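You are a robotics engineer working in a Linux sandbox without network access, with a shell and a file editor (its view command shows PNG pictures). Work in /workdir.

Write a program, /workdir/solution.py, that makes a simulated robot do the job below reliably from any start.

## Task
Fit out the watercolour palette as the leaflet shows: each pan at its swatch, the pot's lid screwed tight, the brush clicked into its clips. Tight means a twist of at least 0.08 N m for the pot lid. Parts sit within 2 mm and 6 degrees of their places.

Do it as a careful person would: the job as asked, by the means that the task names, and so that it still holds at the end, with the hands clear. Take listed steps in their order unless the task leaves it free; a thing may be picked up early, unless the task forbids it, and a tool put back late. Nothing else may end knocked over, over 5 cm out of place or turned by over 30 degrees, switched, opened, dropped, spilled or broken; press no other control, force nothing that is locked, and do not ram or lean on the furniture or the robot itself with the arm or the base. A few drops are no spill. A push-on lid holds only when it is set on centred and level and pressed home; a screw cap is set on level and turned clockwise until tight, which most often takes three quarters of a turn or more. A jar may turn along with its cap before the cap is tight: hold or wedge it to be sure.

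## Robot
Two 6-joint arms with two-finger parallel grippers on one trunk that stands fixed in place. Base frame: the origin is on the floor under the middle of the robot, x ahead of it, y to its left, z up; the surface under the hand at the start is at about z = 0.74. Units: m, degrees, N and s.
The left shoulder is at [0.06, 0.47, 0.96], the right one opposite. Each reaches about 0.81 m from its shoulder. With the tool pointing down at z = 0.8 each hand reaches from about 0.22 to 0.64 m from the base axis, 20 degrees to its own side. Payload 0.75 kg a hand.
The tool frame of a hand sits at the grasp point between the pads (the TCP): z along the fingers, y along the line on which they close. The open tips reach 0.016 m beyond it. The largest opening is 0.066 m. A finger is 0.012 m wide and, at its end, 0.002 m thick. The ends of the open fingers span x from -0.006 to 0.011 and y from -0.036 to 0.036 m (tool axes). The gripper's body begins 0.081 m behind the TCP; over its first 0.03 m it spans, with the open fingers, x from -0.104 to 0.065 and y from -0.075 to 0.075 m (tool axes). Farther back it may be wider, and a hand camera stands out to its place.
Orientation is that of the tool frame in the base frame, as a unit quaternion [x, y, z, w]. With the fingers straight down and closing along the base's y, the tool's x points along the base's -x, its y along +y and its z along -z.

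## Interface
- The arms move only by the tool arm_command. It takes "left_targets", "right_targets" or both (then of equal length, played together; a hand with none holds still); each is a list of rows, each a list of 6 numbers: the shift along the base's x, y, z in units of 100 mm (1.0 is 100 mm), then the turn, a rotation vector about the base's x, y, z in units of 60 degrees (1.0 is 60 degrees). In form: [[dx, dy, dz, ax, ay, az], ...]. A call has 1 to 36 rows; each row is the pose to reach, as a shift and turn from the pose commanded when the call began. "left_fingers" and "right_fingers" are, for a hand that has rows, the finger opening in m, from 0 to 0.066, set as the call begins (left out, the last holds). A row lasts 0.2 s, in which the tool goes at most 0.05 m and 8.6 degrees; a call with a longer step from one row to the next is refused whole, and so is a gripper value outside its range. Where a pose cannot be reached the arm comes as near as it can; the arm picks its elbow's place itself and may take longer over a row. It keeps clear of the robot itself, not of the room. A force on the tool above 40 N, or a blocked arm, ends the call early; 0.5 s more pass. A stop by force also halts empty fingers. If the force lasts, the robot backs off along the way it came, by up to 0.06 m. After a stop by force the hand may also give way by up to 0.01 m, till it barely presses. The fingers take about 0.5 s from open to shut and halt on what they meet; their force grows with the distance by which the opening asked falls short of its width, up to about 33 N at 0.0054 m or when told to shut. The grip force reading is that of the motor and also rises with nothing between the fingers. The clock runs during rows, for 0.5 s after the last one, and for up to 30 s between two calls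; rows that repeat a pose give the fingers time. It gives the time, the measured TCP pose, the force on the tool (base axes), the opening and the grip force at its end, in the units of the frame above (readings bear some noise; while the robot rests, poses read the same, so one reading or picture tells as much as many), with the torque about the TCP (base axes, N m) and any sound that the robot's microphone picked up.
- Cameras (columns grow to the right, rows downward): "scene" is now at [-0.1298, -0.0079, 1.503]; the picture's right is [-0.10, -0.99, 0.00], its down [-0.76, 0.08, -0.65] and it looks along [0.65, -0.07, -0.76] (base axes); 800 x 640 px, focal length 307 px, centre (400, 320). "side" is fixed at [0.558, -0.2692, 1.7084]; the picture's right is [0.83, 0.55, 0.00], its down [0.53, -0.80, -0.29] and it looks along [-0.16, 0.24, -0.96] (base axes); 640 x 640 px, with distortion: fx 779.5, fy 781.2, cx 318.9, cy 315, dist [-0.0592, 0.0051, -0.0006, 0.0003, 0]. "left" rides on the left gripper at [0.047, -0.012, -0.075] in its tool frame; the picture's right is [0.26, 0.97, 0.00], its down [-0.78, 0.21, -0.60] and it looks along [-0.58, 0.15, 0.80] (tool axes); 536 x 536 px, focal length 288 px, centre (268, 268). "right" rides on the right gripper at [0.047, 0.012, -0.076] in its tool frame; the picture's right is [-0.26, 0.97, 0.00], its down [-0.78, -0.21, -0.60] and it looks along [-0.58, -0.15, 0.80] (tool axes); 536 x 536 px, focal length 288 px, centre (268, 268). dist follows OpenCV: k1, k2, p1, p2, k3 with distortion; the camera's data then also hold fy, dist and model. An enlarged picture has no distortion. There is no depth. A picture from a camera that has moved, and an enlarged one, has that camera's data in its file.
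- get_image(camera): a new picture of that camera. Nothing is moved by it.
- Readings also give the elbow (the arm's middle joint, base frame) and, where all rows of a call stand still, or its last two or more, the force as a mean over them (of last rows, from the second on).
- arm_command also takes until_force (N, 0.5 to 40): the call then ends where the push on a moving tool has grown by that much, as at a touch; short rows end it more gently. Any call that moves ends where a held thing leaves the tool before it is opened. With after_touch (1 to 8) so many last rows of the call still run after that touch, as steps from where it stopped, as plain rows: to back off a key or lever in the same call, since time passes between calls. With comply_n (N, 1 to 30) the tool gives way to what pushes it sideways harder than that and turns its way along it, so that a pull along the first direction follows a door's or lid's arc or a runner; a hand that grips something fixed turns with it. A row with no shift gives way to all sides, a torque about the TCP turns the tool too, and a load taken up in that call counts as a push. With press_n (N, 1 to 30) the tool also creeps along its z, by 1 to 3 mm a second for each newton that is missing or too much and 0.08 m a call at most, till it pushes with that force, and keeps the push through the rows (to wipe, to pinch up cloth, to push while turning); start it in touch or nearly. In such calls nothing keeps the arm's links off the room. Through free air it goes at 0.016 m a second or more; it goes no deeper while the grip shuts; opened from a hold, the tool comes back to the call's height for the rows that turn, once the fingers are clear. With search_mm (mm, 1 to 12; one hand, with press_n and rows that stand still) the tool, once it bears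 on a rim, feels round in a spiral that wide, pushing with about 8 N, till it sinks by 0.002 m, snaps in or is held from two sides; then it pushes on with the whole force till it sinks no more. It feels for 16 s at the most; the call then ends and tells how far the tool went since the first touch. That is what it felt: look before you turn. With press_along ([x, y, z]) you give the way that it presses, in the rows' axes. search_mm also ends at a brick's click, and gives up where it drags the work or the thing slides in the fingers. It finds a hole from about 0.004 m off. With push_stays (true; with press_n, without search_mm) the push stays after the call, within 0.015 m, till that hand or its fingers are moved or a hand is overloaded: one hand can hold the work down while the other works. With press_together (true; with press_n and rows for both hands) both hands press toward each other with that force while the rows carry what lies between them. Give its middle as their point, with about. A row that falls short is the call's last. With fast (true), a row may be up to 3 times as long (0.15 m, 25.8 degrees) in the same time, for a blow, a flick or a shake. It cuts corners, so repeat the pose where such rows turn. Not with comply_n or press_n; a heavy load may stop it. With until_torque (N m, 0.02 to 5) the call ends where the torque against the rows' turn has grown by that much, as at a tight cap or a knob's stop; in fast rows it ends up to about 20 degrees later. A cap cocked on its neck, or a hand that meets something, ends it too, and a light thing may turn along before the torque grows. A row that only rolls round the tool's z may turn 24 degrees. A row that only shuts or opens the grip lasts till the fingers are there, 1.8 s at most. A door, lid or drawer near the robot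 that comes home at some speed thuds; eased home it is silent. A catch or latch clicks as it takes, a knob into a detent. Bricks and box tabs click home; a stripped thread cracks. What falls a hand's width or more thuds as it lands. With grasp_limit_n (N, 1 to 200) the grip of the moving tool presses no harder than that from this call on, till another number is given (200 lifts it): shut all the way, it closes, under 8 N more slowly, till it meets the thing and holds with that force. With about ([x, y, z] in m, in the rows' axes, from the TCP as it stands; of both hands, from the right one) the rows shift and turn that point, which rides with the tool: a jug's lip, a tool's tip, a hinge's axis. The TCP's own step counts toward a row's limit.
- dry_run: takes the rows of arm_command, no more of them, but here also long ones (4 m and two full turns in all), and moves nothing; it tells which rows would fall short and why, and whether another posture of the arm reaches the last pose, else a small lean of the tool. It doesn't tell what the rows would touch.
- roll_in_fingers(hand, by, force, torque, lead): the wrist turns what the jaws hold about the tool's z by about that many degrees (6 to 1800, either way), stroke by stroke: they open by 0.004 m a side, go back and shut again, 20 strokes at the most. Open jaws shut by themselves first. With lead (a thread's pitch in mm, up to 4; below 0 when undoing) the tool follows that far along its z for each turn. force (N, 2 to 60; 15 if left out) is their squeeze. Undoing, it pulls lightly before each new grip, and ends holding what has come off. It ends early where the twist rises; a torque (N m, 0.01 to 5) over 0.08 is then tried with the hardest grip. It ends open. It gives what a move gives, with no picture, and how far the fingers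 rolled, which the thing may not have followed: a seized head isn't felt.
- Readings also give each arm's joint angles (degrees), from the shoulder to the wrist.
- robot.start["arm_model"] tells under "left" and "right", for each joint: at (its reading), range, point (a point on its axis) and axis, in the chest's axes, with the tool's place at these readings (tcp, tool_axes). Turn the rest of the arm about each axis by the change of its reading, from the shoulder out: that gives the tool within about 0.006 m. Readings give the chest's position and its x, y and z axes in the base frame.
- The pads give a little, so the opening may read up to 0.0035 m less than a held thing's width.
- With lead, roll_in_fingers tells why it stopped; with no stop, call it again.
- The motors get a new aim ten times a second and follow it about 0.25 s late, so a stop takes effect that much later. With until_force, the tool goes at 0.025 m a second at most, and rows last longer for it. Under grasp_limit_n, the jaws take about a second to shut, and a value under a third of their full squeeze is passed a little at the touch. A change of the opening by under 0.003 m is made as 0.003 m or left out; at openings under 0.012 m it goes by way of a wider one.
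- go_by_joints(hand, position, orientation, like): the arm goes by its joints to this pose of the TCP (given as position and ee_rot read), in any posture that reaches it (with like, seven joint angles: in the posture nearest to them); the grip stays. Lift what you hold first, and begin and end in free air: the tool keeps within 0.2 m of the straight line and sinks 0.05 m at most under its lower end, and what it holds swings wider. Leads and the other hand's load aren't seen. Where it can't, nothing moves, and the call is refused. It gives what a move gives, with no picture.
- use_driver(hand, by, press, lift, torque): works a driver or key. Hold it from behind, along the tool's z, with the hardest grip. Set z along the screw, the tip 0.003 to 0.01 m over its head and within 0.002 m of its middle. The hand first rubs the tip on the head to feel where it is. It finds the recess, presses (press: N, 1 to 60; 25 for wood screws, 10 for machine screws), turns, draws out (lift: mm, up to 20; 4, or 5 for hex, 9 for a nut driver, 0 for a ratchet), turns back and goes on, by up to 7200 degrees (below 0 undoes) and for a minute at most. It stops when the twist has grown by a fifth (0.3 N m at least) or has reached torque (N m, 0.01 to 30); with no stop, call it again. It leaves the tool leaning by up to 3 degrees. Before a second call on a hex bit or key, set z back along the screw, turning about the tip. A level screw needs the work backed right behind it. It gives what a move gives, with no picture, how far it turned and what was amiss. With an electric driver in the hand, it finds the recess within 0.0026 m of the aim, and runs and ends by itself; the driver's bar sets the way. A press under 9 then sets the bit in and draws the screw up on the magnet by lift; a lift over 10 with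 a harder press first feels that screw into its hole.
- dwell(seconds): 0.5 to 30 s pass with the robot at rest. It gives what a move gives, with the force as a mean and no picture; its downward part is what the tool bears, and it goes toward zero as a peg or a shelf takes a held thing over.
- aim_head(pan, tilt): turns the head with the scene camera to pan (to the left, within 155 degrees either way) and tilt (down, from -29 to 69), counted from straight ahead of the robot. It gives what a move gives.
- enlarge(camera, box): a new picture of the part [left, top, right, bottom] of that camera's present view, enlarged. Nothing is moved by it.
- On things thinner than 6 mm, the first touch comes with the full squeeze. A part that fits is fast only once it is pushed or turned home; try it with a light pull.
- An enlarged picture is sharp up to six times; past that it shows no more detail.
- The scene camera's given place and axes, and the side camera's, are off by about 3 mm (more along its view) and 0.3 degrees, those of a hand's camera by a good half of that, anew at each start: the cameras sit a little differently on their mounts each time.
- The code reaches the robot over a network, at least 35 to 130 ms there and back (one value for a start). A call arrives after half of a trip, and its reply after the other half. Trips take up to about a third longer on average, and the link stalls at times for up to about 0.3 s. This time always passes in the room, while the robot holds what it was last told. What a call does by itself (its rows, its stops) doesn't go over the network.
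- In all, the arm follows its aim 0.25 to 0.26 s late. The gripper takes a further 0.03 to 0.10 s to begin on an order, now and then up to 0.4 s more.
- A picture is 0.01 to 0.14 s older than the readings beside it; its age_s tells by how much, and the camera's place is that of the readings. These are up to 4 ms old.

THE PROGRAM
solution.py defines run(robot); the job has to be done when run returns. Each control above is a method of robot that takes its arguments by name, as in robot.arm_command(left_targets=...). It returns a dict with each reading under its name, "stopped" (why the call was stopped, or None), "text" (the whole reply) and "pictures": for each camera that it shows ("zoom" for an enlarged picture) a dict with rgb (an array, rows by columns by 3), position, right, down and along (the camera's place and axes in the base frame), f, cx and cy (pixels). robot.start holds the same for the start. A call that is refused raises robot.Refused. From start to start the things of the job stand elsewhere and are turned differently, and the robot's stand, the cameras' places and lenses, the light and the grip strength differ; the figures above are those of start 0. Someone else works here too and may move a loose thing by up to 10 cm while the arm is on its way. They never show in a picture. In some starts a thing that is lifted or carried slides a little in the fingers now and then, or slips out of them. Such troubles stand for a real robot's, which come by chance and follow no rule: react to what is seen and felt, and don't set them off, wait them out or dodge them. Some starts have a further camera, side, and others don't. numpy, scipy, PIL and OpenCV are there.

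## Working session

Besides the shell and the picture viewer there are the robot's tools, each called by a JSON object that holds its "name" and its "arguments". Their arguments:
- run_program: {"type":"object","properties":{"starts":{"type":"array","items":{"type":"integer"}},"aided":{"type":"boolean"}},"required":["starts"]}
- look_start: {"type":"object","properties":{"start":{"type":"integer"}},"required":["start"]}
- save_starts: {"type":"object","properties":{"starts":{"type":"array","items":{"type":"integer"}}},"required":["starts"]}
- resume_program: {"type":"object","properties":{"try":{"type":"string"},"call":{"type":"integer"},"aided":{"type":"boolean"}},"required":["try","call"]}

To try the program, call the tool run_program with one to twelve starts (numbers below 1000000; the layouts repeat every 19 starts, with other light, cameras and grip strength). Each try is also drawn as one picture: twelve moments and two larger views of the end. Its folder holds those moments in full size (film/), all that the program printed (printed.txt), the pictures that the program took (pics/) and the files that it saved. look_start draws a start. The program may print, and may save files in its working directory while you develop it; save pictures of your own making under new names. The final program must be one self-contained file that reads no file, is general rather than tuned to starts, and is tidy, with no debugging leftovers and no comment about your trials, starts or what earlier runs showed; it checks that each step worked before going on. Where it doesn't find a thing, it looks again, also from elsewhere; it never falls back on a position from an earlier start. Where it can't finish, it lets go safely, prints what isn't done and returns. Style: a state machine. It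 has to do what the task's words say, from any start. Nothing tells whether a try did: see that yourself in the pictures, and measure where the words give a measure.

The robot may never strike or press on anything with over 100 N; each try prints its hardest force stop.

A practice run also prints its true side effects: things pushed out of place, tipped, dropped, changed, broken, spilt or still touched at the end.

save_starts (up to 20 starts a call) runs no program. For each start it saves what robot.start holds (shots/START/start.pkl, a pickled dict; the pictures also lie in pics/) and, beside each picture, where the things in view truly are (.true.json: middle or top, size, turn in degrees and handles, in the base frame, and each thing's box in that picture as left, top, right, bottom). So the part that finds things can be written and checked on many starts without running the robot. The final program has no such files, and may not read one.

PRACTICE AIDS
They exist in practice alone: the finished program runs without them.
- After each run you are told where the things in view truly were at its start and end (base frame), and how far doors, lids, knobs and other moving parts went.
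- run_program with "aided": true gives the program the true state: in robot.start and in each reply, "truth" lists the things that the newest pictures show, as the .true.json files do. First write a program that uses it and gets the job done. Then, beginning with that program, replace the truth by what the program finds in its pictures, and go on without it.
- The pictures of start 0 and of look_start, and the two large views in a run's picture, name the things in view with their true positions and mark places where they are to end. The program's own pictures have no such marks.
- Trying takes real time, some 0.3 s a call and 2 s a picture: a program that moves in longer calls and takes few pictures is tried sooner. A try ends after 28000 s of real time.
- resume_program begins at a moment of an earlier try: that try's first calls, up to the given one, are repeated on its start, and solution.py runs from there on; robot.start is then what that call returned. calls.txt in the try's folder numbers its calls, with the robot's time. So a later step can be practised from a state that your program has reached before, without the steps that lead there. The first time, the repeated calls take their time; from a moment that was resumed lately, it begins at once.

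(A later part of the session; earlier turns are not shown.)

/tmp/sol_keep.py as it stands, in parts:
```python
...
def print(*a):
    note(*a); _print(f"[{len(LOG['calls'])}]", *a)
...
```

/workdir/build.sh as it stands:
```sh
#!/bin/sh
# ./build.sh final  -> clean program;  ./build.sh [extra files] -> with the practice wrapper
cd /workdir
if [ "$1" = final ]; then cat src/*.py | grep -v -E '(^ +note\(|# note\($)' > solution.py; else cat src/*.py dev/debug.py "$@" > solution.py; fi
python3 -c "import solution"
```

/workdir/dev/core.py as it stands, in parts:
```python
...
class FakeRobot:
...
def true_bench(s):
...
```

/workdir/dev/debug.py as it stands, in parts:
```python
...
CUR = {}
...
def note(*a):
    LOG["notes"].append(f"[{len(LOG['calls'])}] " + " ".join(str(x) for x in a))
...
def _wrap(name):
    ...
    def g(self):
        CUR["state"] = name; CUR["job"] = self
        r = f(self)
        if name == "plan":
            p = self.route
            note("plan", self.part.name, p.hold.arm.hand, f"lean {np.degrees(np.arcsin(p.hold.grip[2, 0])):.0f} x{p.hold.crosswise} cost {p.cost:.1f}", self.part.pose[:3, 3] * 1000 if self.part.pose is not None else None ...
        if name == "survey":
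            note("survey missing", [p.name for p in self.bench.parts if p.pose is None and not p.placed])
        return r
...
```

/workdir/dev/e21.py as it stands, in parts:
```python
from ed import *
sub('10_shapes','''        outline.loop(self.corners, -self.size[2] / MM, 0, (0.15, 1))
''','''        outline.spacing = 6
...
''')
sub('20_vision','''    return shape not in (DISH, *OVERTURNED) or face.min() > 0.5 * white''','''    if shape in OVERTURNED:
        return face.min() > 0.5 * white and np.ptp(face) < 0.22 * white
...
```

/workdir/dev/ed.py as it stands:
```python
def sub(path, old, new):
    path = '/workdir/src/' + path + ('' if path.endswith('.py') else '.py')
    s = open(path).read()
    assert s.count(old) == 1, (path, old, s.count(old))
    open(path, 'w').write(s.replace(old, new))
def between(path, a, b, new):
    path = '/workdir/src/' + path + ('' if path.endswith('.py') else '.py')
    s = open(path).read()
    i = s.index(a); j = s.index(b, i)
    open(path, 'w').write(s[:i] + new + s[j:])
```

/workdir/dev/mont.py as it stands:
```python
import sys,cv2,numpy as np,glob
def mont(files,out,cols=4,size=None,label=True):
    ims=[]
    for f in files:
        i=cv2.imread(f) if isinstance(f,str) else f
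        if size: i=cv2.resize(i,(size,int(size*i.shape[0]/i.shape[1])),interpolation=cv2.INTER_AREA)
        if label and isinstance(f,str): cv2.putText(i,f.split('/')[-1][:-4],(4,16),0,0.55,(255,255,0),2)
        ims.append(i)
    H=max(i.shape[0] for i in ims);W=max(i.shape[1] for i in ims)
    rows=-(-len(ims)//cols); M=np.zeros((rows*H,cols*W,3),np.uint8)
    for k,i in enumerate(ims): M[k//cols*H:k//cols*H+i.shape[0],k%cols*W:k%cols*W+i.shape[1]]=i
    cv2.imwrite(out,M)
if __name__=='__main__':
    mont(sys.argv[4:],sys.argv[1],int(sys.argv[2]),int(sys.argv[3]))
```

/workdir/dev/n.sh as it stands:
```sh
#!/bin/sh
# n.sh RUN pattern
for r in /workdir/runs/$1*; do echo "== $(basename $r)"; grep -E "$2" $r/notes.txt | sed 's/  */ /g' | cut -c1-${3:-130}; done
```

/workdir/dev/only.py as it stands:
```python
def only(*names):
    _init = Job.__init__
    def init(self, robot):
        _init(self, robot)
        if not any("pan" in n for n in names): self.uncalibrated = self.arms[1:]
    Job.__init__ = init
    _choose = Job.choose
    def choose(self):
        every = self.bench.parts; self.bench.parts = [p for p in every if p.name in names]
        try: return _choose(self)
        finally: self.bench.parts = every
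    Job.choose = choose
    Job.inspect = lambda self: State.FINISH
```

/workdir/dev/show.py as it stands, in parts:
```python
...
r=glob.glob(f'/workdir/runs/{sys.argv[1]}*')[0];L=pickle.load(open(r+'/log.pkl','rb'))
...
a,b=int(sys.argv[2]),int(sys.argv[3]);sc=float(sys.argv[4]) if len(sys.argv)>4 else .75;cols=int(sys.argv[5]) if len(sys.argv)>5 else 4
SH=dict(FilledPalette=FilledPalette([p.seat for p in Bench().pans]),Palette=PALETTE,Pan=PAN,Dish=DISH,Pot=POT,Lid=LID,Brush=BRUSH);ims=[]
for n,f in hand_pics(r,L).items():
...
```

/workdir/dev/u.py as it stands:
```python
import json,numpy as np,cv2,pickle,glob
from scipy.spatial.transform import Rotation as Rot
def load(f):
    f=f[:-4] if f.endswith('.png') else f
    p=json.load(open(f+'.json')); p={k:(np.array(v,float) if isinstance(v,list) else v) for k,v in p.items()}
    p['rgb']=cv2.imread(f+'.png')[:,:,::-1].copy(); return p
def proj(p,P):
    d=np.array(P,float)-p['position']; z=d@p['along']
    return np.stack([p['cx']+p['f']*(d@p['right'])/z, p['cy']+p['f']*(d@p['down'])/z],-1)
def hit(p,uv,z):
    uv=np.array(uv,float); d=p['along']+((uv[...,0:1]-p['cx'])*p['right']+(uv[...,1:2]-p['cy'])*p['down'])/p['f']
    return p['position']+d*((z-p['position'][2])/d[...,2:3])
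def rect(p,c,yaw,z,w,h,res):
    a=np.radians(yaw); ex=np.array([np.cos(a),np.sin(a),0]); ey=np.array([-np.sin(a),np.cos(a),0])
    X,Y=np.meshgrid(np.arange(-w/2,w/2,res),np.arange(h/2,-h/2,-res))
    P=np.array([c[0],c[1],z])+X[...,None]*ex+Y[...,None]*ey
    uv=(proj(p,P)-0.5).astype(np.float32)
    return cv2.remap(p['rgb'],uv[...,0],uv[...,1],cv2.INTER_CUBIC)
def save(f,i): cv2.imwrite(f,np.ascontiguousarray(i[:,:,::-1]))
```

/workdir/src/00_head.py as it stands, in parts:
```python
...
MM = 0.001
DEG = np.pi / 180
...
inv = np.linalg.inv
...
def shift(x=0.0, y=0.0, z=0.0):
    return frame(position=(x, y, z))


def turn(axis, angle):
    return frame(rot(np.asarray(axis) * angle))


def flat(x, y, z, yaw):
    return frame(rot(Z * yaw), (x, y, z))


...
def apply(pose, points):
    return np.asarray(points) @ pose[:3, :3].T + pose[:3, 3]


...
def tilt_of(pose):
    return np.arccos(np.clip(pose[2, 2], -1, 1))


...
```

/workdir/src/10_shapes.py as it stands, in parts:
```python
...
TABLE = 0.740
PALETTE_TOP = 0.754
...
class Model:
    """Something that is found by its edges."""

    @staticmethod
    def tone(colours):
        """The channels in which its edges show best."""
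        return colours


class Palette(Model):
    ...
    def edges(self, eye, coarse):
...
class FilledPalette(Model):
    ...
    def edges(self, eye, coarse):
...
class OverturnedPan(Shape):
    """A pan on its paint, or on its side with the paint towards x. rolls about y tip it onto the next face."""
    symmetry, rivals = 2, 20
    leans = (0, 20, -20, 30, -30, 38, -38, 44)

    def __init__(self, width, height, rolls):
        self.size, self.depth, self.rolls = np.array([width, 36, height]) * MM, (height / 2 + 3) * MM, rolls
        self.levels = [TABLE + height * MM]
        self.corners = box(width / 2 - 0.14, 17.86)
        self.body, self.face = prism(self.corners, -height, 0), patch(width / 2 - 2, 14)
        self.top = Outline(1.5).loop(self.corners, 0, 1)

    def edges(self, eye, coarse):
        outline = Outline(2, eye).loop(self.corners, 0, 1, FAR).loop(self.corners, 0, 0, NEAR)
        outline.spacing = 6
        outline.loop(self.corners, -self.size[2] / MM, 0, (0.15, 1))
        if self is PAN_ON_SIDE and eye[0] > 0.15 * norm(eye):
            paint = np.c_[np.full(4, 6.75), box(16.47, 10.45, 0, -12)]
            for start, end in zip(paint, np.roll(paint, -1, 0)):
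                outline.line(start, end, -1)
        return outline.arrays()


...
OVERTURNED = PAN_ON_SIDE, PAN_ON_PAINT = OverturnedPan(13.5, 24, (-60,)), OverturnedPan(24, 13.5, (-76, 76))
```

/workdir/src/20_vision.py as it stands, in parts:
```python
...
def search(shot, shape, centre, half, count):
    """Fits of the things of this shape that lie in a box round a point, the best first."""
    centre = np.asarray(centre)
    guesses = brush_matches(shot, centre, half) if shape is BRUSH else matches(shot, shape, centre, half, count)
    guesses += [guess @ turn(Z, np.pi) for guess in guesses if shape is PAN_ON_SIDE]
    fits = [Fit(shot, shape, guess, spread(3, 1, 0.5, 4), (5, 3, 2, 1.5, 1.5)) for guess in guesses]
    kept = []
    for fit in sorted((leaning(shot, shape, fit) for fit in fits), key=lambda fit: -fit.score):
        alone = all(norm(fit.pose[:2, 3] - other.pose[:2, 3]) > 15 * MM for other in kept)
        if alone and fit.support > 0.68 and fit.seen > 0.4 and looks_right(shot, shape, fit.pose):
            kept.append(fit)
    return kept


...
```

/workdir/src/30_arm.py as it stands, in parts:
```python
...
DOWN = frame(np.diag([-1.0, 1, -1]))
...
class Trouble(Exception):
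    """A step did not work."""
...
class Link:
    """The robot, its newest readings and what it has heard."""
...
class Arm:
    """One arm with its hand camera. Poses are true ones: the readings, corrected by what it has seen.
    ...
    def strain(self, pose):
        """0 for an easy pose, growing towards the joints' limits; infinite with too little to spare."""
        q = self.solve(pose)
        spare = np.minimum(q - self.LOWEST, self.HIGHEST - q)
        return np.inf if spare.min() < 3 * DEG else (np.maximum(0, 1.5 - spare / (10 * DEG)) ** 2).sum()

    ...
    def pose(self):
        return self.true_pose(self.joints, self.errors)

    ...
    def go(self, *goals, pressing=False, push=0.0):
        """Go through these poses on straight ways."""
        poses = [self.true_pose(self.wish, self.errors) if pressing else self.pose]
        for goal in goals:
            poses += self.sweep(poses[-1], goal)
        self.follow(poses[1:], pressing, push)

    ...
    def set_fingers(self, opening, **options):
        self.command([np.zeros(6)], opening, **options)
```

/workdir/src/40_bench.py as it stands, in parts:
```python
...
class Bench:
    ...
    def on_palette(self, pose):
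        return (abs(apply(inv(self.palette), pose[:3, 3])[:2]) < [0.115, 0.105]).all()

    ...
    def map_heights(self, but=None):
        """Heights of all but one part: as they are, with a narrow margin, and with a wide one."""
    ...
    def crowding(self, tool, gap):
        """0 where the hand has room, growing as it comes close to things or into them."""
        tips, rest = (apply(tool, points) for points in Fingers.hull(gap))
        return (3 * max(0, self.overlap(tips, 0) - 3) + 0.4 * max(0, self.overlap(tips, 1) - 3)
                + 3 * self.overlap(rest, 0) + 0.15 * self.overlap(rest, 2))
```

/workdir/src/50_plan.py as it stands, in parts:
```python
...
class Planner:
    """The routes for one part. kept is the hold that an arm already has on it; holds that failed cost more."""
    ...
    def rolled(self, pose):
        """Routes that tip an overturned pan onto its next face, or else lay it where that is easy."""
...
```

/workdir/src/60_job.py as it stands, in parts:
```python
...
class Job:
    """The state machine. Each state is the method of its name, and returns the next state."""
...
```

```bash
cd /workdir/dev; cat core.py | head -70; cat > e22.py <<'E'
from ed import *
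sub('10_shapes', '''    """Something that is found by its edges."""

''', '''    """Something that is found by its edges; a search has to find at least the share proof of them."""
    proof = 0.68

''')
sub('10_shapes', "    symmetry, rivals = 2, 20\n", "    symmetry, rivals, proof = 2, 20, 0.8\n")
sub('20_vision', "fit.support > 0.68 and", "fit.support > shape.proof and")
E
python3 e22.py; sed -i 's/SH=dict(FilledPalette/SH=dict(OverturnedPan=PAN_ON_SIDE,FilledPalette/' show.py; cd ..; ./build.sh; cd dev; cat > t59.py <<'E'
from core import *
rng=np.random.default_rng(0)
for s in range(0,19,2):
    b=true_bench(s);b.map_heights();link=Link(FakeRobot(s));arms=[Arm(link,h) for h in('left','right')]
    for p in b.pans[:3]: p.placed=True
    p=b.pans[3]
    for shape in OVERTURNED:
        p.shape=shape
        on=rng.random()<.5
        p.pose=b.palette@flat(rng.uniform(-.1,.1),rng.uniform(.03,.1),shape.size[2],rng.uniform(0,6.28)) if on else flat(*p.pose[:2,3],shape.levels[0],rng.uniform(0,6.28))
        t=time.time();pl=Planner(b,arms,p,None);rs=pl.rolled(p.pose);r=min(rs,key=lambda r:r.cost)
        real=r.spot@inv(r.taken)
        tool=r.spot@r.hold.grip
        print(s,'side' if shape is PAN_ON_SIDE else 'paint',on,f"{time.time()-t:.1f}s cost {r.cost:.1f}",r.hold.name,'spot',(r.spot[:3,3]*1e3).round(),'x up',real[2,0].round(2),'tool tilt',round(tilt_of(tool@DOWN)/DEG),'tcp',(tool[:3,3]*1e3).round())
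E
python3 t59.py
```

```text
import glob,sys,json,pickle,time,os
for _f in sorted(glob.glob('/workdir/src/*.py')): exec(compile(open(_f).read(),_f,'exec'),globals())
sys.path.insert(0,'/workdir/dev')
from u import load,save
from mont import mont
np.set_printoptions(precision=2,suppress=True,linewidth=200)
def truth(s):
    th={}
    for f in glob.glob(f'/workdir/shots/{s%19}/pics/*.true.json'):
        for t in json.load(open(f))['things']: th[(t['name'],tuple(t['centre']))]=t
    o={}
    for k in sorted(th): o.setdefault(k[0],[]).append(th[k])
    return o
def draw(shot,items,sc=2,crop=None,mask=True):
    i=shot.rgb.copy()
    if mask: i[shot.hidden>0]=i[shot.hidden>0]*.7+[0,0,70]
    i=cv2.resize(i.clip(0,255).astype(np.uint8),None,fx=sc,fy=sc,interpolation=cv2.INTER_CUBIC)
    for shape,T in items:
        P=shape.edges(apply(inv(T),shot.pose[:3,3]),False)[0]
        for u,v in shot.project(apply(T,P)):
            if abs(u)<2000 and abs(v)<2000: cv2.circle(i,(int(u*sc*16-8),int(v*sc*16-8)),18,(0,255,0),-1,cv2.LINE_AA,4)
    if crop:
        u,v=(shot.project(items[0][1][:3,3])*sc).astype(int);i=cv2.copyMakeBorder(i,crop,crop,crop,crop,0)[max(v,0):max(v,0)+2*crop,max(u,0):max(u,0)+2*crop]
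    return np.ascontiguousarray(i[:,:,::-1])
def survey_shot(r):
    a,b=[load(f) for f in sorted(glob.glob(r+'/pics/*zoom.png'))[:2]]
    a['rgb']=np.hstack([a['rgb'],b['rgb']]);sh=Shot(a);sh.hide(prism(box(100,700,80),740,835));return sh
class FakeRobot:
    def __init__(s,n): s.start=pickle.load(open(f'/workdir/shots/{n%19}/start.pkl','rb'))
def true_bench(s):
    tr=truth(s);b=Bench();P=lambda t,z:flat(*t['centre'][:2],z,t['yaw']*DEG)
    b.palette=P(tr['watercolour palette'][0],PALETTE_TOP)
    for p,t in zip(b.parts,tr['paint pan']): p.pose=P(t,PAN.levels[0])
    for p,n in zip(b.parts[8:],['mixing dish','water pot','pot lid','travel brush']): p.pose=P(tr[n][0],p.shape.levels[0])
    b.brush.pose=b.brush.pose@shift(-.004)
    c=np.full((1041,601),TABLE,np.float32);x=np.arange(601)*MM+.14
    c[100:640]+=np.maximum(0,x-.605)/np.tan(20*DEG)
    b.clutter=c;return b
def hand_pics(r,L):
    fs=[f for f in sorted(glob.glob(r+'/pics/*.png'),key=lambda f:int(os.path.basename(f).split('_')[0])) if f.endswith(('left.png','right.png')) and not os.path.basename(f).startswith('000')]
    ns=[e['n'] for e in L['calls'] if e['name']=='get_image' and e['args']['camera'] in('left','right')]
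    return dict(zip(ns[::-1],fs[::-1]).__reversed__() if 0 else list(zip(ns[::-1],fs[::-1]))[::-1])
0 side False 0.2s cost 0.5 ('left', 20, 0) spot [430. 320. 758.] x up 0.87 tool tilt 40 tcp [429. 317. 765.]
0 paint True 0.1s cost 1.9 ('right', 38, 0) spot [ 430. -320.  755.] x up 0.97 tool tilt 38 tcp [ 430. -321.  766.]
2 side False 0.2s cost 0.4 ('left', 20, 0) spot [430. 320. 758.] x up 0.87 tool tilt 40 tcp [429. 317. 765.]
2 paint False 0.1s cost 0.9 ('left', 20, 0) spot [430. 320. 755.] x up 0.97 tool tilt 56 tcp [431. 323. 764.]
4 side False 0.3s cost 0.4 ('left', 20, 0) spot [430. 320. 758.] x up 0.87 tool tilt 40 tcp [429. 317. 765.]
4 paint False 0.4s cost 0.9 ('left', 20, 0) spot [430. 320. 755.] x up 0.97 tool tilt 56 tcp [431. 323. 764.]
6 side False 0.2s cost 0.4 ('left', 20, 0) spot [430. 320. 758.] x up 0.87 tool tilt 40 tcp [429. 317. 765.]
6 paint False 0.3s cost 0.9 ('left', 20, 0) spot [430. 320. 755.] x up 0.97 tool tilt 56 tcp [431. 323. 764.]
8 side True 0.2s cost 0.4 ('right', 20, 0) spot [ 430. -320.  758.] x up 0.87 tool tilt 40 tcp [ 431. -323.  765.]
8 paint False 0.2s cost 47.5 ('right', 30, 0) spot [ 290. -140.  755.] x up -0.97 tool tilt 46 tcp [ 292. -141.  765.]
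10 side False 0.1s cost 12.0 ('left', 0, 0) spot [430. 320. 764.] x up 0.0 tool tilt 0 tcp [431. 324. 765.]
10 paint False 0.4s cost 0.9 ('left', 20, 0) spot [430. 320. 755.] x up 0.97 tool tilt 56 tcp [431. 323. 764.]
12 side False 0.2s cost 0.4 ('left', 20, 0) spot [430. 320. 758.] x up 0.87 tool tilt 40 tcp [429. 317. 765.]
12 paint False 0.1s cost 0.9 ('left', 20, 0) spot [430. 320. 755.] x up -0.97 tool tilt 56 tcp [431. 323. 764.]
14 side True 0.1s cost 7.1 ('right', 0, 0) spot [ 430. -320.  758.] x up 0.87 tool tilt 60 tcp [ 430. -319.  762.]
14 paint True 0.1s cost 12.0 ('right', 0, 0) spot [ 430. -320.  754.] x up 0.0 tool tilt 0 tcp [ 431. -324.  760.]
16 side False 0.1s cost 7.1 ('left', 0, 0) spot [430. 320. 758.] x up 0.87 tool tilt 60 tcp [430. 319. 762.]
16 paint False 0.2s cost 0.9 ('left', 20, 0) spot [430. 320. 755.] x up -0.97 tool tilt 56 tcp [429. 317. 764.]
18 side True 0.2s cost 0.4 ('right', 20, 0) spot [ 310. -160.  758.] x up 0.87 tool tilt 40 tcp [ 313. -162.  765.]
18 paint True 0.2s cost 1.0 ('right', 30, 0) spot [ 310. -160.  755.] x up -0.97 tool tilt 46 tcp [ 312. -161.  765.]
```

```bash
cd /workdir; cat > dev/x12.py <<'E'
# practice: let pans fall tipped over, to test the righting
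_travel = Job.travel
def travel(self, arm, goal):
    if "rng" not in CUR:
        rng = CUR["rng"] = np.random.default_rng(int(abs(self.link.robot.start["left_position"][0] * 1e4) + self.link.robot.start["pictures"]["scene"]["rgb"].sum() % 1000))
        CUR["drop"] = {f"pan {k}" for k in rng.choice(np.arange(1, 7), 3, replace=False)}
    if not (arm.held and arm.held.name in CUR["drop"] and CUR["state"] == "insert"):
        return _travel(self, arm, goal)
    CUR["drop"].discard(arm.held.name)
    rng = CUR["rng"]
    a, b = (arm.pose @ arm.in_hand)[:3, 3], (goal @ arm.in_hand)[:3, 3]
    for _ in range(3000):
        p = a + (b - a) * rng.uniform(0.1, 1) + rng.normal(0, 0.015, 3); p[2] = (PALETTE_TOP if self.bench.on_palette(shift(*p)) else TABLE) + rng.uniform(0.03, 0.05)
        pose = flat(*p, rng.uniform(0, 6.28)) @ turn(Y, rng.choice([-1, 1]) * rng.uniform(55 if _ < 1500 else 40, 75) * DEG) @ inv(arm.in_hand)
        if arm.strain(pose) < 1 and self.bench.crowding(pose, 0.066) < 1 and tilt_of(pose @ DOWN) < 65 * DEG:
            break
    else:
        return _travel(self, arm, goal)
    _travel(self, arm, pose)
    note("DROP", arm.held.name, apply(inv(self.bench.palette), (arm.pose @ arm.in_hand)[:3, 3]) / MM)
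    arm.set_fingers(0.066)
    arm.go(shift(z=0.04) @ arm.pose)
    arm.set_fingers(0)
    raise Trouble(f"dropped {arm.held.name}")
Job.travel = travel
only(*[f"pan {k}" for k in range(1, 7)])
E
sed -i 's/self.part.name, p.hold.arm.hand, f"lean/self.part.name, {PAN_ON_SIDE: "SIDE", PAN_ON_PAINT: "PAINT"}.get(self.part.shape, ""), p.hold.arm.hand, f"lean/' dev/debug.py; ./build.sh dev/only.py dev/x12.py
```

```text
(no output)
```

{"name": "run_program", "arguments": {"starts": [20,34,41,23], "aided": true}}

```text
start 20: the program ran to its end; ended at 637 s after 374 calls; force stops 0; side effects: none; picture: runs/035_start20/film.png
truly, at the start (base frame, m): watercolour palette middle [0.433, -0.043, 0.748], turned -95.0 degrees; paint pan middle [0.412, 0.193, 0.747], turned -73.0 degrees; paint pan middle [0.218, 0.003, 0.747], turned -108.0 degrees; paint pan middle [0.563, 0.162, 0.747], turned -163.0 degrees; paint pan middle [0.32, 0.21, 0.747], turned -88.0 degrees; paint pan middle [0.484, 0.201, 0.747], turned -176.0 degrees; paint pan middle [0.502, 0.138, 0.747], turned 81.0 degrees; paint pan middle [0.222, 0.286, 0.747], turned -81.0 degrees; paint pan middle [0.414, 0.126, 0.747], turned 151.0 degrees; mixing dish middle [0.521, -0.304, 0.748], turned 51.0 degrees; water pot middle [0.375, -0.219, 0.759], turned -59.0 degrees; pot lid middle [0.405, -0.308, 0.746], turned 126.0 degrees; travel brush middle [0.299, -0.293, 0.752], turned -80.0 degrees; brush rest middle [0.298, -0.289, 0.746], turned -80.0 degrees; mould rib middle [0.282, 0.355, 0.747], turned -90.0 degrees; mould rib middle [0.282, 0.4, 0.747], turned -90.0 degrees
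truly, at the end (base frame, m): watercolour palette middle [0.431, -0.038, 0.748], turned -95.0 degrees; paint pan middle [0.437, 0.059, 0.755], turned 85.0 degrees; paint pan middle [0.435, 0.032, 0.755], turned 85.0 degrees; paint pan middle [0.432, 0.003, 0.755], turned -95.0 degrees; paint pan middle [0.43, -0.025, 0.755], turned 85.0 degrees; paint pan middle [0.428, -0.052, 0.755], turned 85.0 degrees; paint pan middle [0.425, -0.08, 0.755], turned 85.0 degrees; paint pan middle [0.222, 0.286, 0.747], turned -81.0 degrees; paint pan middle [0.411, 0.127, 0.747], turned 155.0 degrees; mixing dish middle [0.521, -0.304, 0.748], turned 51.0 degrees; water pot middle [0.375, -0.219, 0.759], turned -59.0 degrees; pot lid middle [0.405, -0.308, 0.746], turned 126.0 degrees; travel brush middle [0.299, -0.293, 0.752], turned -80.0 degrees; mould rib middle [0.282, 0.4, 0.747], turned -90.0 degrees; mould rib middle [0.282, 0.445, 0.747], turned -90.0 degrees; mould rib middle [0.282, 0.355, 0.747], turned -90.0 degrees
[29] insert: dropped pan 1
[173] search: the pan 2 is nowhere to be seen
[228] insert: dropped pan 2
[273] insert: dropped pan 3
[374] Not done: pan 7, pan 8, mixing dish, pot, lid, brush

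start 34: the program ran to its end; ended at 382 s after 219 calls; force stops 0; side effects: none; picture: runs/035_start34/film.png
truly, at the start (base frame, m): watercolour palette middle [0.439, -0.094, 0.748], turned -87.0 degrees; paint pan middle [0.412, 0.197, 0.747], turned 138.0 degrees; paint pan middle [0.254, -0.03, 0.747], turned -47.0 degrees; paint pan middle [0.493, 0.192, 0.747], turned -120.0 degrees; paint pan middle [0.41, 0.101, 0.747], turned 101.0 degrees; paint pan middle [0.249, 0.136, 0.747], turned 163.0 degrees; paint pan middle [0.573, 0.137, 0.747], turned 1.0 degrees; paint pan middle [0.318, 0.078, 0.747], turned 21.0 degrees; paint pan middle [0.494, 0.066, 0.747], turned 88.0 degrees; mixing dish middle [0.459, -0.382, 0.748], turned -24.0 degrees; water pot middle [0.387, -0.287, 0.759], turned -91.0 degrees; pot lid middle [0.33, -0.375, 0.746], turned 83.0 degrees; travel brush middle [0.246, -0.269, 0.752], turned -116.0 degrees; brush rest middle [0.249, -0.266, 0.746], turned -116.0 degrees; mould rib middle [0.282, 0.305, 0.747], turned -90.0 degrees; mould rib middle [0.282, 0.35, 0.747], turned -90.0 degrees
truly, at the end (base frame, m): watercolour palette middle [0.437, -0.093, 0.748], turned -87.0 degrees; paint pan middle [0.43, 0.004, 0.755], turned -87.0 degrees; paint pan middle [0.431, -0.024, 0.755], turned -87.0 degrees; paint pan middle [0.433, -0.052, 0.755], turned -87.0 degrees; paint pan middle [0.434, -0.08, 0.755], turned -88.0 degrees; paint pan middle [0.436, -0.107, 0.755], turned -87.0 degrees; paint pan middle [0.437, -0.135, 0.755], turned 93.0 degrees; paint pan middle [0.318, 0.078, 0.747], turned 21.0 degrees; paint pan middle [0.494, 0.066, 0.747], turned 88.0 degrees; mixing dish middle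 [0.459, -0.382, 0.748], turned -24.0 degrees; water pot middle [0.387, -0.287, 0.759], turned -91.0 degrees; pot lid middle [0.33, -0.375, 0.746], turned 83.0 degrees; travel brush middle [0.246, -0.269, 0.752], turned -116.0 degrees; mould rib middle [0.282, 0.44, 0.747], turned -90.0 degrees; mould rib middle [0.282, 0.395, 0.747], turned -90.0 degrees; mould rib middle [0.282, 0.35, 0.747], turned -90.0 degrees
[50] insert: dropped pan 2
[118] insert: dropped pan 4
[158] insert: dropped pan 5
[219] Not done: pan 7, pan 8, mixing dish, pot, lid, brush

start 41: the program ran to its end; ended at 942 s after 469 calls; force stops 0; side effects: none; picture: runs/035_start41/film.png
truly, at the start (base frame, m): watercolour palette middle [0.447, -0.09, 0.748], turned -90.0 degrees; paint pan middle [0.456, 0.126, 0.747], turned 3.0 degrees; paint pan middle [0.384, 0.109, 0.747], turned 33.0 degrees; paint pan middle [0.539, 0.137, 0.747], turned -89.0 degrees; paint pan middle [0.259, 0.038, 0.747], turned 96.0 degrees; paint pan middle [0.301, 0.199, 0.747], turned 98.0 degrees; paint pan middle [0.531, 0.063, 0.747], turned 93.0 degrees; paint pan middle [0.233, 0.148, 0.747], turned -156.0 degrees; paint pan middle [0.469, 0.069, 0.747], turned -13.0 degrees; mixing dish middle [0.51, -0.376, 0.748], turned -36.0 degrees; water pot middle [0.413, -0.305, 0.759], turned -158.0 degrees; pot lid middle [0.331, -0.279, 0.746], turned -45.0 degrees; travel brush middle [0.244, -0.284, 0.752], turned -92.0 degrees; brush rest middle [0.245, -0.28, 0.746], turned -92.0 degrees; palette leaflet middle [0.71, -0.136, 0.873], turned -92.0 degrees; mould rib middle [0.282, 0.305, 0.747], turned -90.0 degrees
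truly, at the end (base frame, m): watercolour palette middle [0.446, -0.103, 0.748], turned -88.0 degrees; paint pan middle [0.44, -0.005, 0.755], turned -87.0 degrees; paint pan middle [0.282, -0.136, 0.747], turned -35.0 degrees; paint pan middle [0.539, 0.137, 0.747], turned -89.0 degrees; paint pan middle [0.259, 0.038, 0.747], turned 96.0 degrees; paint pan middle [0.301, 0.199, 0.747], turned 98.0 degrees; paint pan middle [0.531, 0.063, 0.747], turned 93.0 degrees; paint pan middle [0.233, 0.148, 0.747], turned -156.0 degrees; paint pan middle [0.473, 0.067, 0.747], turned -14.0 degrees; mixing dish middle [0.51, -0.376, 0.748], turned -36.0 degrees; water pot middle [0.413, -0.305, 0.759], turned -158.0 degrees; pot lid middle [0.331, -0.279, 0.746], turned -45.0 degrees; travel brush middle [0.244, -0.284, 0.752], turned -92.0 degrees; mould rib middle [0.282, 0.44, 0.747], turned -90.0 degrees; mould rib middle [0.282, 0.395, 0.747], turned -90.0 degrees; mould rib middle [0.282, 0.35, 0.747], turned -90.0 degrees
[29] insert: dropped pan 1
[111] insert: dropped pan 2
[125] set_down: the left hand was stopped: stopped in row 2 (left hand): the held thing left the tool; the commanded pose is now the measured one
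[143] set_down: the left hand was stopped: stopped in row 3 (left hand): the held thing left the tool; the commanded pose is now the measured one
[162] set_down: the left hand was stopped: stopped in row 3 (left hand): the held thing left the tool; the commanded pose is now the measured one
[184] set_down: the left hand was stopped: stopped in row 3 (left hand): the held thing left the tool; the commanded pose is now the measured one
[449] plan: there is no way to bring the pan 2 to its place
[453] plan: there is no way to bring the pan 2 to its place
[457] plan: there is no way to bring the pan 2 to its place
[461] plan: there is no way to bring the pan 2 to its place
[465] plan: there is no way to bring the pan 2 to its place
[469] Not done: pan 2, pan 3, pan 4, pan 5, pan 6, pan 7, pan 8, mixing dish, pot, lid, brush

start 23: the program ran to its end; ended at 523 s after 276 calls; force stops 0; side effects: none; picture: runs/035_start23/film.png
truly, at the start (base frame, m): watercolour palette middle [0.477, -0.146, 0.748], turned -86.0 degrees; paint pan middle [0.433, 0.087, 0.747], turned -175.0 degrees; paint pan middle [0.347, 0.056, 0.747], turned -45.0 degrees; paint pan middle [0.493, 0.089, 0.747], turned 85.0 degrees; paint pan middle [0.282, -0.027, 0.747], turned -176.0 degrees; paint pan middle [0.306, 0.129, 0.747], turned 126.0 degrees; paint pan middle [0.561, 0.037, 0.747], turned 25.0 degrees; paint pan middle [0.224, 0.128, 0.747], turned -3.0 degrees; paint pan middle [0.418, 0.016, 0.747], turned -85.0 degrees; mixing dish middle [0.485, -0.342, 0.748], turned -134.0 degrees; water pot middle [0.357, -0.329, 0.759], turned -43.0 degrees; pot lid middle [0.285, -0.304, 0.746], turned 100.0 degrees; travel brush middle [0.223, -0.364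, 0.752], turned -101.0 degrees; brush rest middle [0.224, -0.36, 0.746], turned -101.0 degrees; mould rib middle [0.282, 0.255, 0.747], turned -90.0 degrees; mould rib middle [0.282, 0.3, 0.747], turned -90.0 degrees
truly, at the end (base frame, m): watercolour palette middle [0.474, -0.145, 0.748], turned -86.0 degrees; paint pan middle [0.465, -0.048, 0.755], turned 94.0 degrees; paint pan middle [0.467, -0.075, 0.755], turned 94.0 degrees; paint pan middle [0.469, -0.103, 0.755], turned -86.0 degrees; paint pan middle [0.471, -0.131, 0.755], turned 94.0 degrees; paint pan middle [0.473, -0.159, 0.755], turned 94.0 degrees; paint pan middle [0.475, -0.187, 0.755], turned -86.0 degrees; paint pan middle [0.224, 0.128, 0.747], turned -3.0 degrees; paint pan middle [0.418, 0.016, 0.747], turned -85.0 degrees; mixing dish middle [0.485, -0.342, 0.748], turned -134.0 degrees; water pot middle [0.357, -0.329, 0.759], turned -43.0 degrees; pot lid middle [0.285, -0.304, 0.746], turned 100.0 degrees; travel brush middle [0.223, -0.364, 0.752], turned -101.0 degrees; mould rib middle [0.282, 0.39, 0.747], turned -90.0 degrees; mould rib middle [0.282, 0.345, 0.747], turned -90.0 degrees; brush rest middle [0.224, -0.36, 0.746], turned -101.0 degrees
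[48] insert: dropped pan 2
[162] insert: dropped pan 5
[253] insert: dropped pan 6
[276] Not done: pan 7, pan 8, mixing dish, pot, lid, brush
```

```bash
cd /workdir; dev/n.sh 035 "DROP|plan|missing|:" 120 | grep -v "missing \[\]" | cut -c1-125
```

```text
== 035_start20
[6] survey missing ['pan 2', 'pan 7']
[15] plan pan 1 left lean 0 x0 cost 0.1 [411.39 192.37 753.62] 
[26] DROP pan 1 [-174.33 3.56 35.17]
[29] insert: dropped pan 1
[34] survey missing ['pan 2', 'pan 7']
[34] plan pan 1 left lean 10 x1 cost 5.1 [445.82 119.58 753.6 ] relay
[53] plan pan 1 left lean 10 x0 cost 0.1 [309.96 159.87 753.5 ] 
[173] search: the pan 2 is nowhere to be seen
[178] survey missing ['pan 2']
[192] plan pan 2 right lean 27 x1 cost 4.9 [219.71 3.06 754.13] relay
[214] plan pan 2 left lean 10 x0 cost 0.1 [290.99 2.1 753.5 ] 
[225] DROP pan 2 [-56.25 -52.15 35.17]
[228] insert: dropped pan 2
[233] plan pan 2 left lean 20 x0 cost 0.6 [367.94 1.76 764.74] 
[255] plan pan 3 left lean 20 x0 cost 0.5 [561.33 161.32 753.3 ] 
[270] DROP pan 3 [-166.18 104.82 27.81]
[273] insert: dropped pan 3
[278] plan pan 3 left lean 33 x0 cost 1.7 [578.61 111.69 753.29] 
[304] plan pan 4 left lean 20 x0 cost 0.9 [320.42 210.11 753.1 ] 
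[325] plan pan 5 left lean 33 x0 cost 1.6 [482.99 199.74 753.14] 
[346] plan pan 6 left lean 38 x0 cost 2.7 [500.91 137.38 753.19] 
[374] Not done: pan 7, pan 8, mixing dish, pot, lid, brush
== 035_start23
[6] survey missing ['pan 7']
[13] plan pan 1 left lean 33 x0 cost 1.6 [427.03 91.2 753.13] 
[34] plan pan 2 right lean 20 x0 cost 1.5 [341.96 59.9 752.89] 
[45] DROP pan 2 [-187.17 -99.78 32.1 ]
[48] insert: dropped pan 2
[53] survey missing ['pan 7']
[53] plan pan 2 right lean 27 x0 cost 0.9 [343.77 67.2 753.01] 
[72] plan pan 3 left lean 10 x1 cost 4.1 [486.2 92.76 753.05] relay
[93] plan pan 3 right lean 0 x0 cost 0.0 [270.79 37.73 753.5 ] 
[110] plan pan 4 right lean 0 x0 cost 0.0 [277.23 -23.3 753.14] 
[131] plan pan 5 left lean 0 x0 cost 4.0 [300.83 132.67 752.86] relay
[149] plan pan 5 right lean 0 x0 cost 0.0 [290.2 -1.18 753.5 ] 
[159] DROP pan 5 [-47.43 -68.5 33.77]
[162] insert: dropped pan 5
[167] survey missing ['pan 5', 'pan 7']
[205] plan pan 5 right lean 10 x0 cost 0.1 [ 425.45 -106.78 766.28] 
[223] plan pan 6 left lean 33 x1 cost 5.4 [553.64 41.3 753.19] relay
[241] plan pan 6 right lean 0 x0 cost 0.0 [290.77 -0.72 753.5 ] 
[250] DROP pan 6 [ 2.31 -73.51 40.98]
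[253] insert: dropped pan 6
[258] plan pan 6 right lean 10 x0 cost 0.1 [ 409.6 -139.57 764.1 ] 
[276] Not done: pan 7, pan 8, mixing dish, pot, lid, brush
== 035_start34
[15] plan pan 1 left lean 10 x0 cost 0.1 [411.5 195.74 753.16] 
[34] plan pan 2 right lean 10 x0 cost 0.1 [254.75 -31.56 753.15] 
[47] DROP pan 2 [-92.19 -92.98 37.64]
[50] insert: dropped pan 2
[55] plan pan 2 right lean -10 x0 cost 0.3 [273.65 -21.6 753.55] 
[75] plan pan 3 left lean 20 x0 cost 0.8 [492.72 190.87 753.17] 
[103] plan pan 4 left lean 27 x0 cost 2.0 [410.1 99.42 753.44] 
[115] DROP pan 4 [-20.67 -24.52 32.88]
[118] insert: dropped pan 4
[123] plan pan 4 right lean 0 x0 cost 0.0 [422.15 -94.44 767.3 ] 
[146] plan pan 5 left lean 38 x0 cost 2.4 [249.01 134.53 752.95] 
[155] DROP pan 5 [-38.76 -43.72 45.31]
[158] insert: dropped pan 5
[163] plan pan 5 right lean 0 x0 cost 0.0 [400.82 -56.74 770.63] 
[179] plan pan 6 left lean 10 x0 cost 4.4 [572.65 135.41 753.49] relay
[197] plan pan 6 right lean 0 x0 cost 0.0 [268.84 0.2 753.5 ] 
[219] Not done: pan 7, pan 8, mixing dish, pot, lid, brush
== 035_start41
[6] survey missing ['pan 7']
[15] plan pan 1 left lean 10 x0 cost 0.2 [457.39 129.04 753.74] 
[26] DROP pan 1 [-163.66 1.84 32.37]
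[29] insert: dropped pan 1
[34] survey missing ['pan 7']
[34] plan pan 1 PAINT left lean 20 x0 cost 1.5 [442.02 107.89 753.49] relay
[56] survey missing ['pan 7']
[56] plan pan 1 SIDE left lean 20 x0 cost 0.4 [370.88 227.21 764.01] relay
[79] survey missing ['pan 7']
[79] plan pan 1 left lean 20 x0 cost 0.4 [364.67 211.99 753.63] 
[96] plan pan 2 left lean 20 x0 cost 0.5 [385.16 112.04 753.68] 
[108] DROP pan 2 [-144.02 -27.19 22.22]
[111] insert: dropped pan 2
[116] survey missing ['pan 7']
[116] plan pan 2 PAINT left lean 30 x0 cost 25.4 [408.03 56.09 753.58] relay
[125] set_down: the left hand was stopped: stopped in row 2 (left hand): the held thing left the tool; the commanded pos
[133] survey missing ['pan 7']
[133] plan pan 2 PAINT left lean 38 x0 cost 26.3 [411.57 50.35 753.5 ] relay
[143] set_down: the left hand was stopped: stopped in row 3 (left hand): the held thing left the tool; the commanded pos
[151] survey missing ['pan 7']
[151] plan pan 2 PAINT left lean 20 x0 cost 26.1 [414.55 47.89 753.54] relay
[162] set_down: the left hand was stopped: stopped in row 3 (left hand): the held thing left the tool; the commanded pos
[170] survey missing ['pan 7']
[170] plan pan 2 PAINT left lean 30 x0 cost 26.2 [411.69 47.37 753.55] relay
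[184] set_down: the left hand was stopped: stopped in row 3 (left hand): the held thing left the tool; the commanded pos
[192] survey missing ['pan 7']
[192] plan pan 2 PAINT right lean 30 x0 cost 26.6 [410.53 45.24 753.48] relay
[219] survey missing ['pan 7']
[219] plan pan 2 SIDE right lean 20 x0 cost 0.4 [ 284.97 -144.61 764.01] relay
[245] survey missing ['pan 7']
[245] plan pan 2 PAINT right lean 30 x0 cost 1.0 [ 279. -135.69 753.5 ] relay
[269] survey missing ['pan 7']
[269] plan pan 2 SIDE right lean 20 x0 cost 0.4 [ 286.17 -141.72 764.04] relay
[298] survey missing ['pan 7']
[298] plan pan 2 PAINT right lean 30 x0 cost 1.0 [ 284.04 -135.54 753.48] relay
[320] survey missing ['pan 7']
[320] plan pan 2 SIDE right lean 20 x0 cost 0.4 [ 289.04 -138.89 764.03] relay
[347] survey missing ['pan 7']
[347] plan pan 2 PAINT right lean 30 x0 cost 1.0 [ 280.14 -134.51 753.53] relay
[374] survey missing ['pan 7']
[374] plan pan 2 SIDE right lean 20 x0 cost 0.4 [ 288.12 -138.24 764.06] relay
[401] survey missing ['pan 7']
[401] plan pan 2 PAINT right lean 30 x0 cost 1.0 [ 280.18 -133.83 753.55] relay
[424] survey missing ['pan 7']
[424] plan pan 2 SIDE right lean 20 x0 cost 0.4 [ 286.87 -138.67 764.07] relay
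[449] survey missing ['pan 7']
[449] plan: there is no way to bring the pan 2 to its place
[453] survey missing ['pan 7']
[453] plan: there is no way to bring the pan 2 to its place
[457] survey missing ['pan 7']
[457] plan: there is no way to bring the pan 2 to its place
[461] survey missing ['pan 7']
[461] plan: there is no way to bring the pan 2 to its place
[465] survey missing ['pan 7']
[465] plan: there is no way to bring the pan 2 to its place
[469] survey missing ['pan 7']
[469] Not done: pan 2, pan 3, pan 4, pan 5, pan 6, pan 7, pan 8, mixing dish, pot, lid, brush
```

```bash
cd /workdir/dev; cat t35.py | head -30; python3 show.py 035_start20 -c 70 100 | cut -c1-150; ./n.sh 033_start20 "missing|nowhere|plan pan 2"
```

```text
from t23 import *
def head_shots(r):
    zs=sorted(glob.glob(r+'/pics/*zoom.png'),key=lambda f:int(os.path.basename(f).split('_')[0]))
    def one(k):
        a,b=load(zs[2*k]),load(zs[2*k+1]);a['rgb']=np.hstack([a['rgb'],b['rgb']]);sh=Shot(a);sh.hide(BASE_PLATE);return sh
    return len(zs)//2,one
if __name__=='__main__':
  for r in sorted(glob.glob('/workdir/runs/029*')+glob.glob('/workdir/runs/025*')):
    if 'fitted out' not in open(r+'/notes.txt').read() and 'start26' not in r: continue
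    L=pickle.load(open(r+'/log.pkl','rb'));n,one=head_shots(r);sh=one(n-1 if 'start26' not in r else 2)
    g=[f for f in L['fits'] if f['shape']=='Palette' and f['support']>.8 and f['n']<(350 if 'start26' in r else 9999)][-1]['pose']
    pal=Fit(sh,PALETTE,levelled(g),spread(3,1,.5,4),(8,5,3,2,1.5,1.5));T=pal.pose@shift(0,-.096,.0028)
    f=Fit(sh,BRUSH,T,spread(2,1,.5,2),(5,3,2,1.5))
    P,o,v=resid(sh,BRUSH,T@shift(0,*untwist(inv(T)@f.pose)[1:3]));m=(len(P)-16)//2
    sc=norm(np.diff(sh.project(apply(T,[[0,0,0],[.001,0,0]])),axis=0))
    red=lambda p:(lambda c:(c@[1,-2.2,1.2])/c[0] if c is not None else np.nan)(sh.colour(f.pose,p))
    print(os.path.basename(r),f"{pal.support:.2f} {f.support:.2f}",untwist(inv(T)@f.pose)[:3]*1e3,f"butt {np.nanmedian(o[2*m:2*m+8])/sc:.2f} end {np.nanmedian(o[2*m+8:])/sc:.2f} px/mm {sc:.1f} face {red(BRUSH.face):.2f} fer {red(BRUSH.ferrule):.2f} past {red(BRUSH.past_butt):.2f}")
70 pic l Pan 1.00/1.00 d[ 0.46  0.53 -1.75 -0.34  0.44  0.24] Palette 1.00/0.20 d[-0.65 -0.41 -0.11 -0.01  0.12  0.3 ]
71 search travel/go l 16 [213.72 289.46 910.75] off [-1.3 -1.9  0.8] 0.3d F [ 4. -5. -2.] gap 0.0423 
72 search set_fingers l 1 [213.03 290.06 910.11] off [-2.  -1.3  0.1] 0.1d F [ 4. -4. -2.] gap 0.066 
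73 pic l
74 search travel/go l 9 [217.42 189.63 908.9 ] off [ 2.4 -1.7 -1.1] 0.7d F [-3.  6. -1.] gap 0.066 
75 search set_fingers l 1 [217.42 189.53 909.  ] off [ 2.4 -1.8 -1. ] 0.7d F [-2.  5. -1.] gap 0.066 
76 pic l
77 search travel/go l 9 [213.51  90.63 909.51] off [-1.5 -0.7 -0.5] 0.2d F [-2.  7. -1.] gap 0.066 
78 search set_fingers l 1 [213.51  90.53 909.61] off [-1.5 -0.8 -0.4] 0.2d F [-2.  6. -1.] gap 0.066 
79 pic l
80 search travel/go l 9 [215.42 -11.01 909.76] off [ 0.4 -2.4 -0.2] 0.3d F [-2.  8.  0.] gap 0.066 
81 search set_fingers l 1 [215.52 -11.01 909.76] off [ 0.5 -2.4 -0.2] 0.3d F [-2.  7. -0.] gap 0.066 
82 pic l
83 search travel/go l 20 [280.62 421.43 960.26] off [ 0.6 -1.5  0.3] 0.5d F [ 5. -1. -0.] gap 0.066 
84 search travel/go r 19 [ 218.85 -111.91  909.47] off [-1.2 -1.9 -0.5] 0.3d F [-3. -6. -0.] gap 0.066 
85 search set_fingers r 1 [ 218.84 -111.71  909.57] off [-1.2 -1.7 -0.4] 0.3d F [-2. -5.  0.] gap 0.066 
86 pic r
87 search travel/go r 9 [ 222.01 -210.17  908.65] off [ 2.  -0.2 -1.3] 0.3d F [ 3.  6. -0.] gap 0.066 
88 search set_fingers r 1 [ 222.01 -210.27  908.65] off [ 2.  -0.3 -1.3] 0.3d F [ 4.  6. -2.] gap 0.066 
89 pic r
90 search travel/go r 9 [ 221.07 -309.75  910.14] off [1.1 0.3 0.1] 0.3d F [ 4.  4. -1.] gap 0.066 
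91 search set_fingers r 1 [ 220.97 -309.85  910.14] off [1.  0.2 0.1] 0.3d F [ 4.  5. -2.] gap 0.066 
92 pic r
93 search travel/go r 9 [ 221.4  -412.3   911.34] off [ 1.4 -2.3  1.3] 0.2d F [ 5.  3. -1.] gap 0.066 
94 search set_fingers r 1 [ 221.3  -412.3   911.34] off [ 1.3 -2.3  1.3] 0.2d F [ 5.  3. -0.] gap 0.066 
95 pic r
96 search travel/go r 19 [ 278.91 -421.64  956.98] off [-1.1  1.5 -3. ] 0.9d F [-5.  0. -2.] gap 0.066 
97 search travel/go l 10 [319.04 301.63 909.77] off [-1.   1.6 -0.2] 0.3d F [-5.  2.  1.] gap 0.066 
98 search set_fingers l 1 [319.16 301.54 909.89] off [-0.8  1.5 -0.1] 0.3d F [-4.  1.  0.] gap 0.066 
99 pic l
100 search travel/go l 9 [319.61 201.29 907.95] off [-0.4  1.3 -2. ] 0.3d F [-4.  5.  0.] gap 0.066 
== 033_start20
[6] survey missing ['pan 2', 'pan 7']
[49] plan pan 2 left lean -20 x1 cost 5.2 [219.02 3.03 754.52] relay
[71] plan pan 2 left lean 10 x0 cost 0.2 [309.75 160.54 753.5 ] 
[181] survey missing ['pan 6']
[279] survey missing []
[334] survey missing ['pan 8']
[420] survey missing ['pan 8']
[504] survey missing ['pan 8']
[596] survey missing ['pan 8']
[717] survey missing []
[751] survey missing ['lid']
[761] survey missing ['lid']
[805] survey missing ['lid']
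[829] survey missing ['lid']
[875] survey missing ['lid']
[900] survey missing ['lid']
[942] survey missing ['lid']
[951] survey missing ['lid']
[990] survey missing ['lid']
[997] survey missing ['lid']
```

```bash
cd /workdir/dev; python3 show.py 035_start20 72 102 0.6 4
```

```text
(no output)
```

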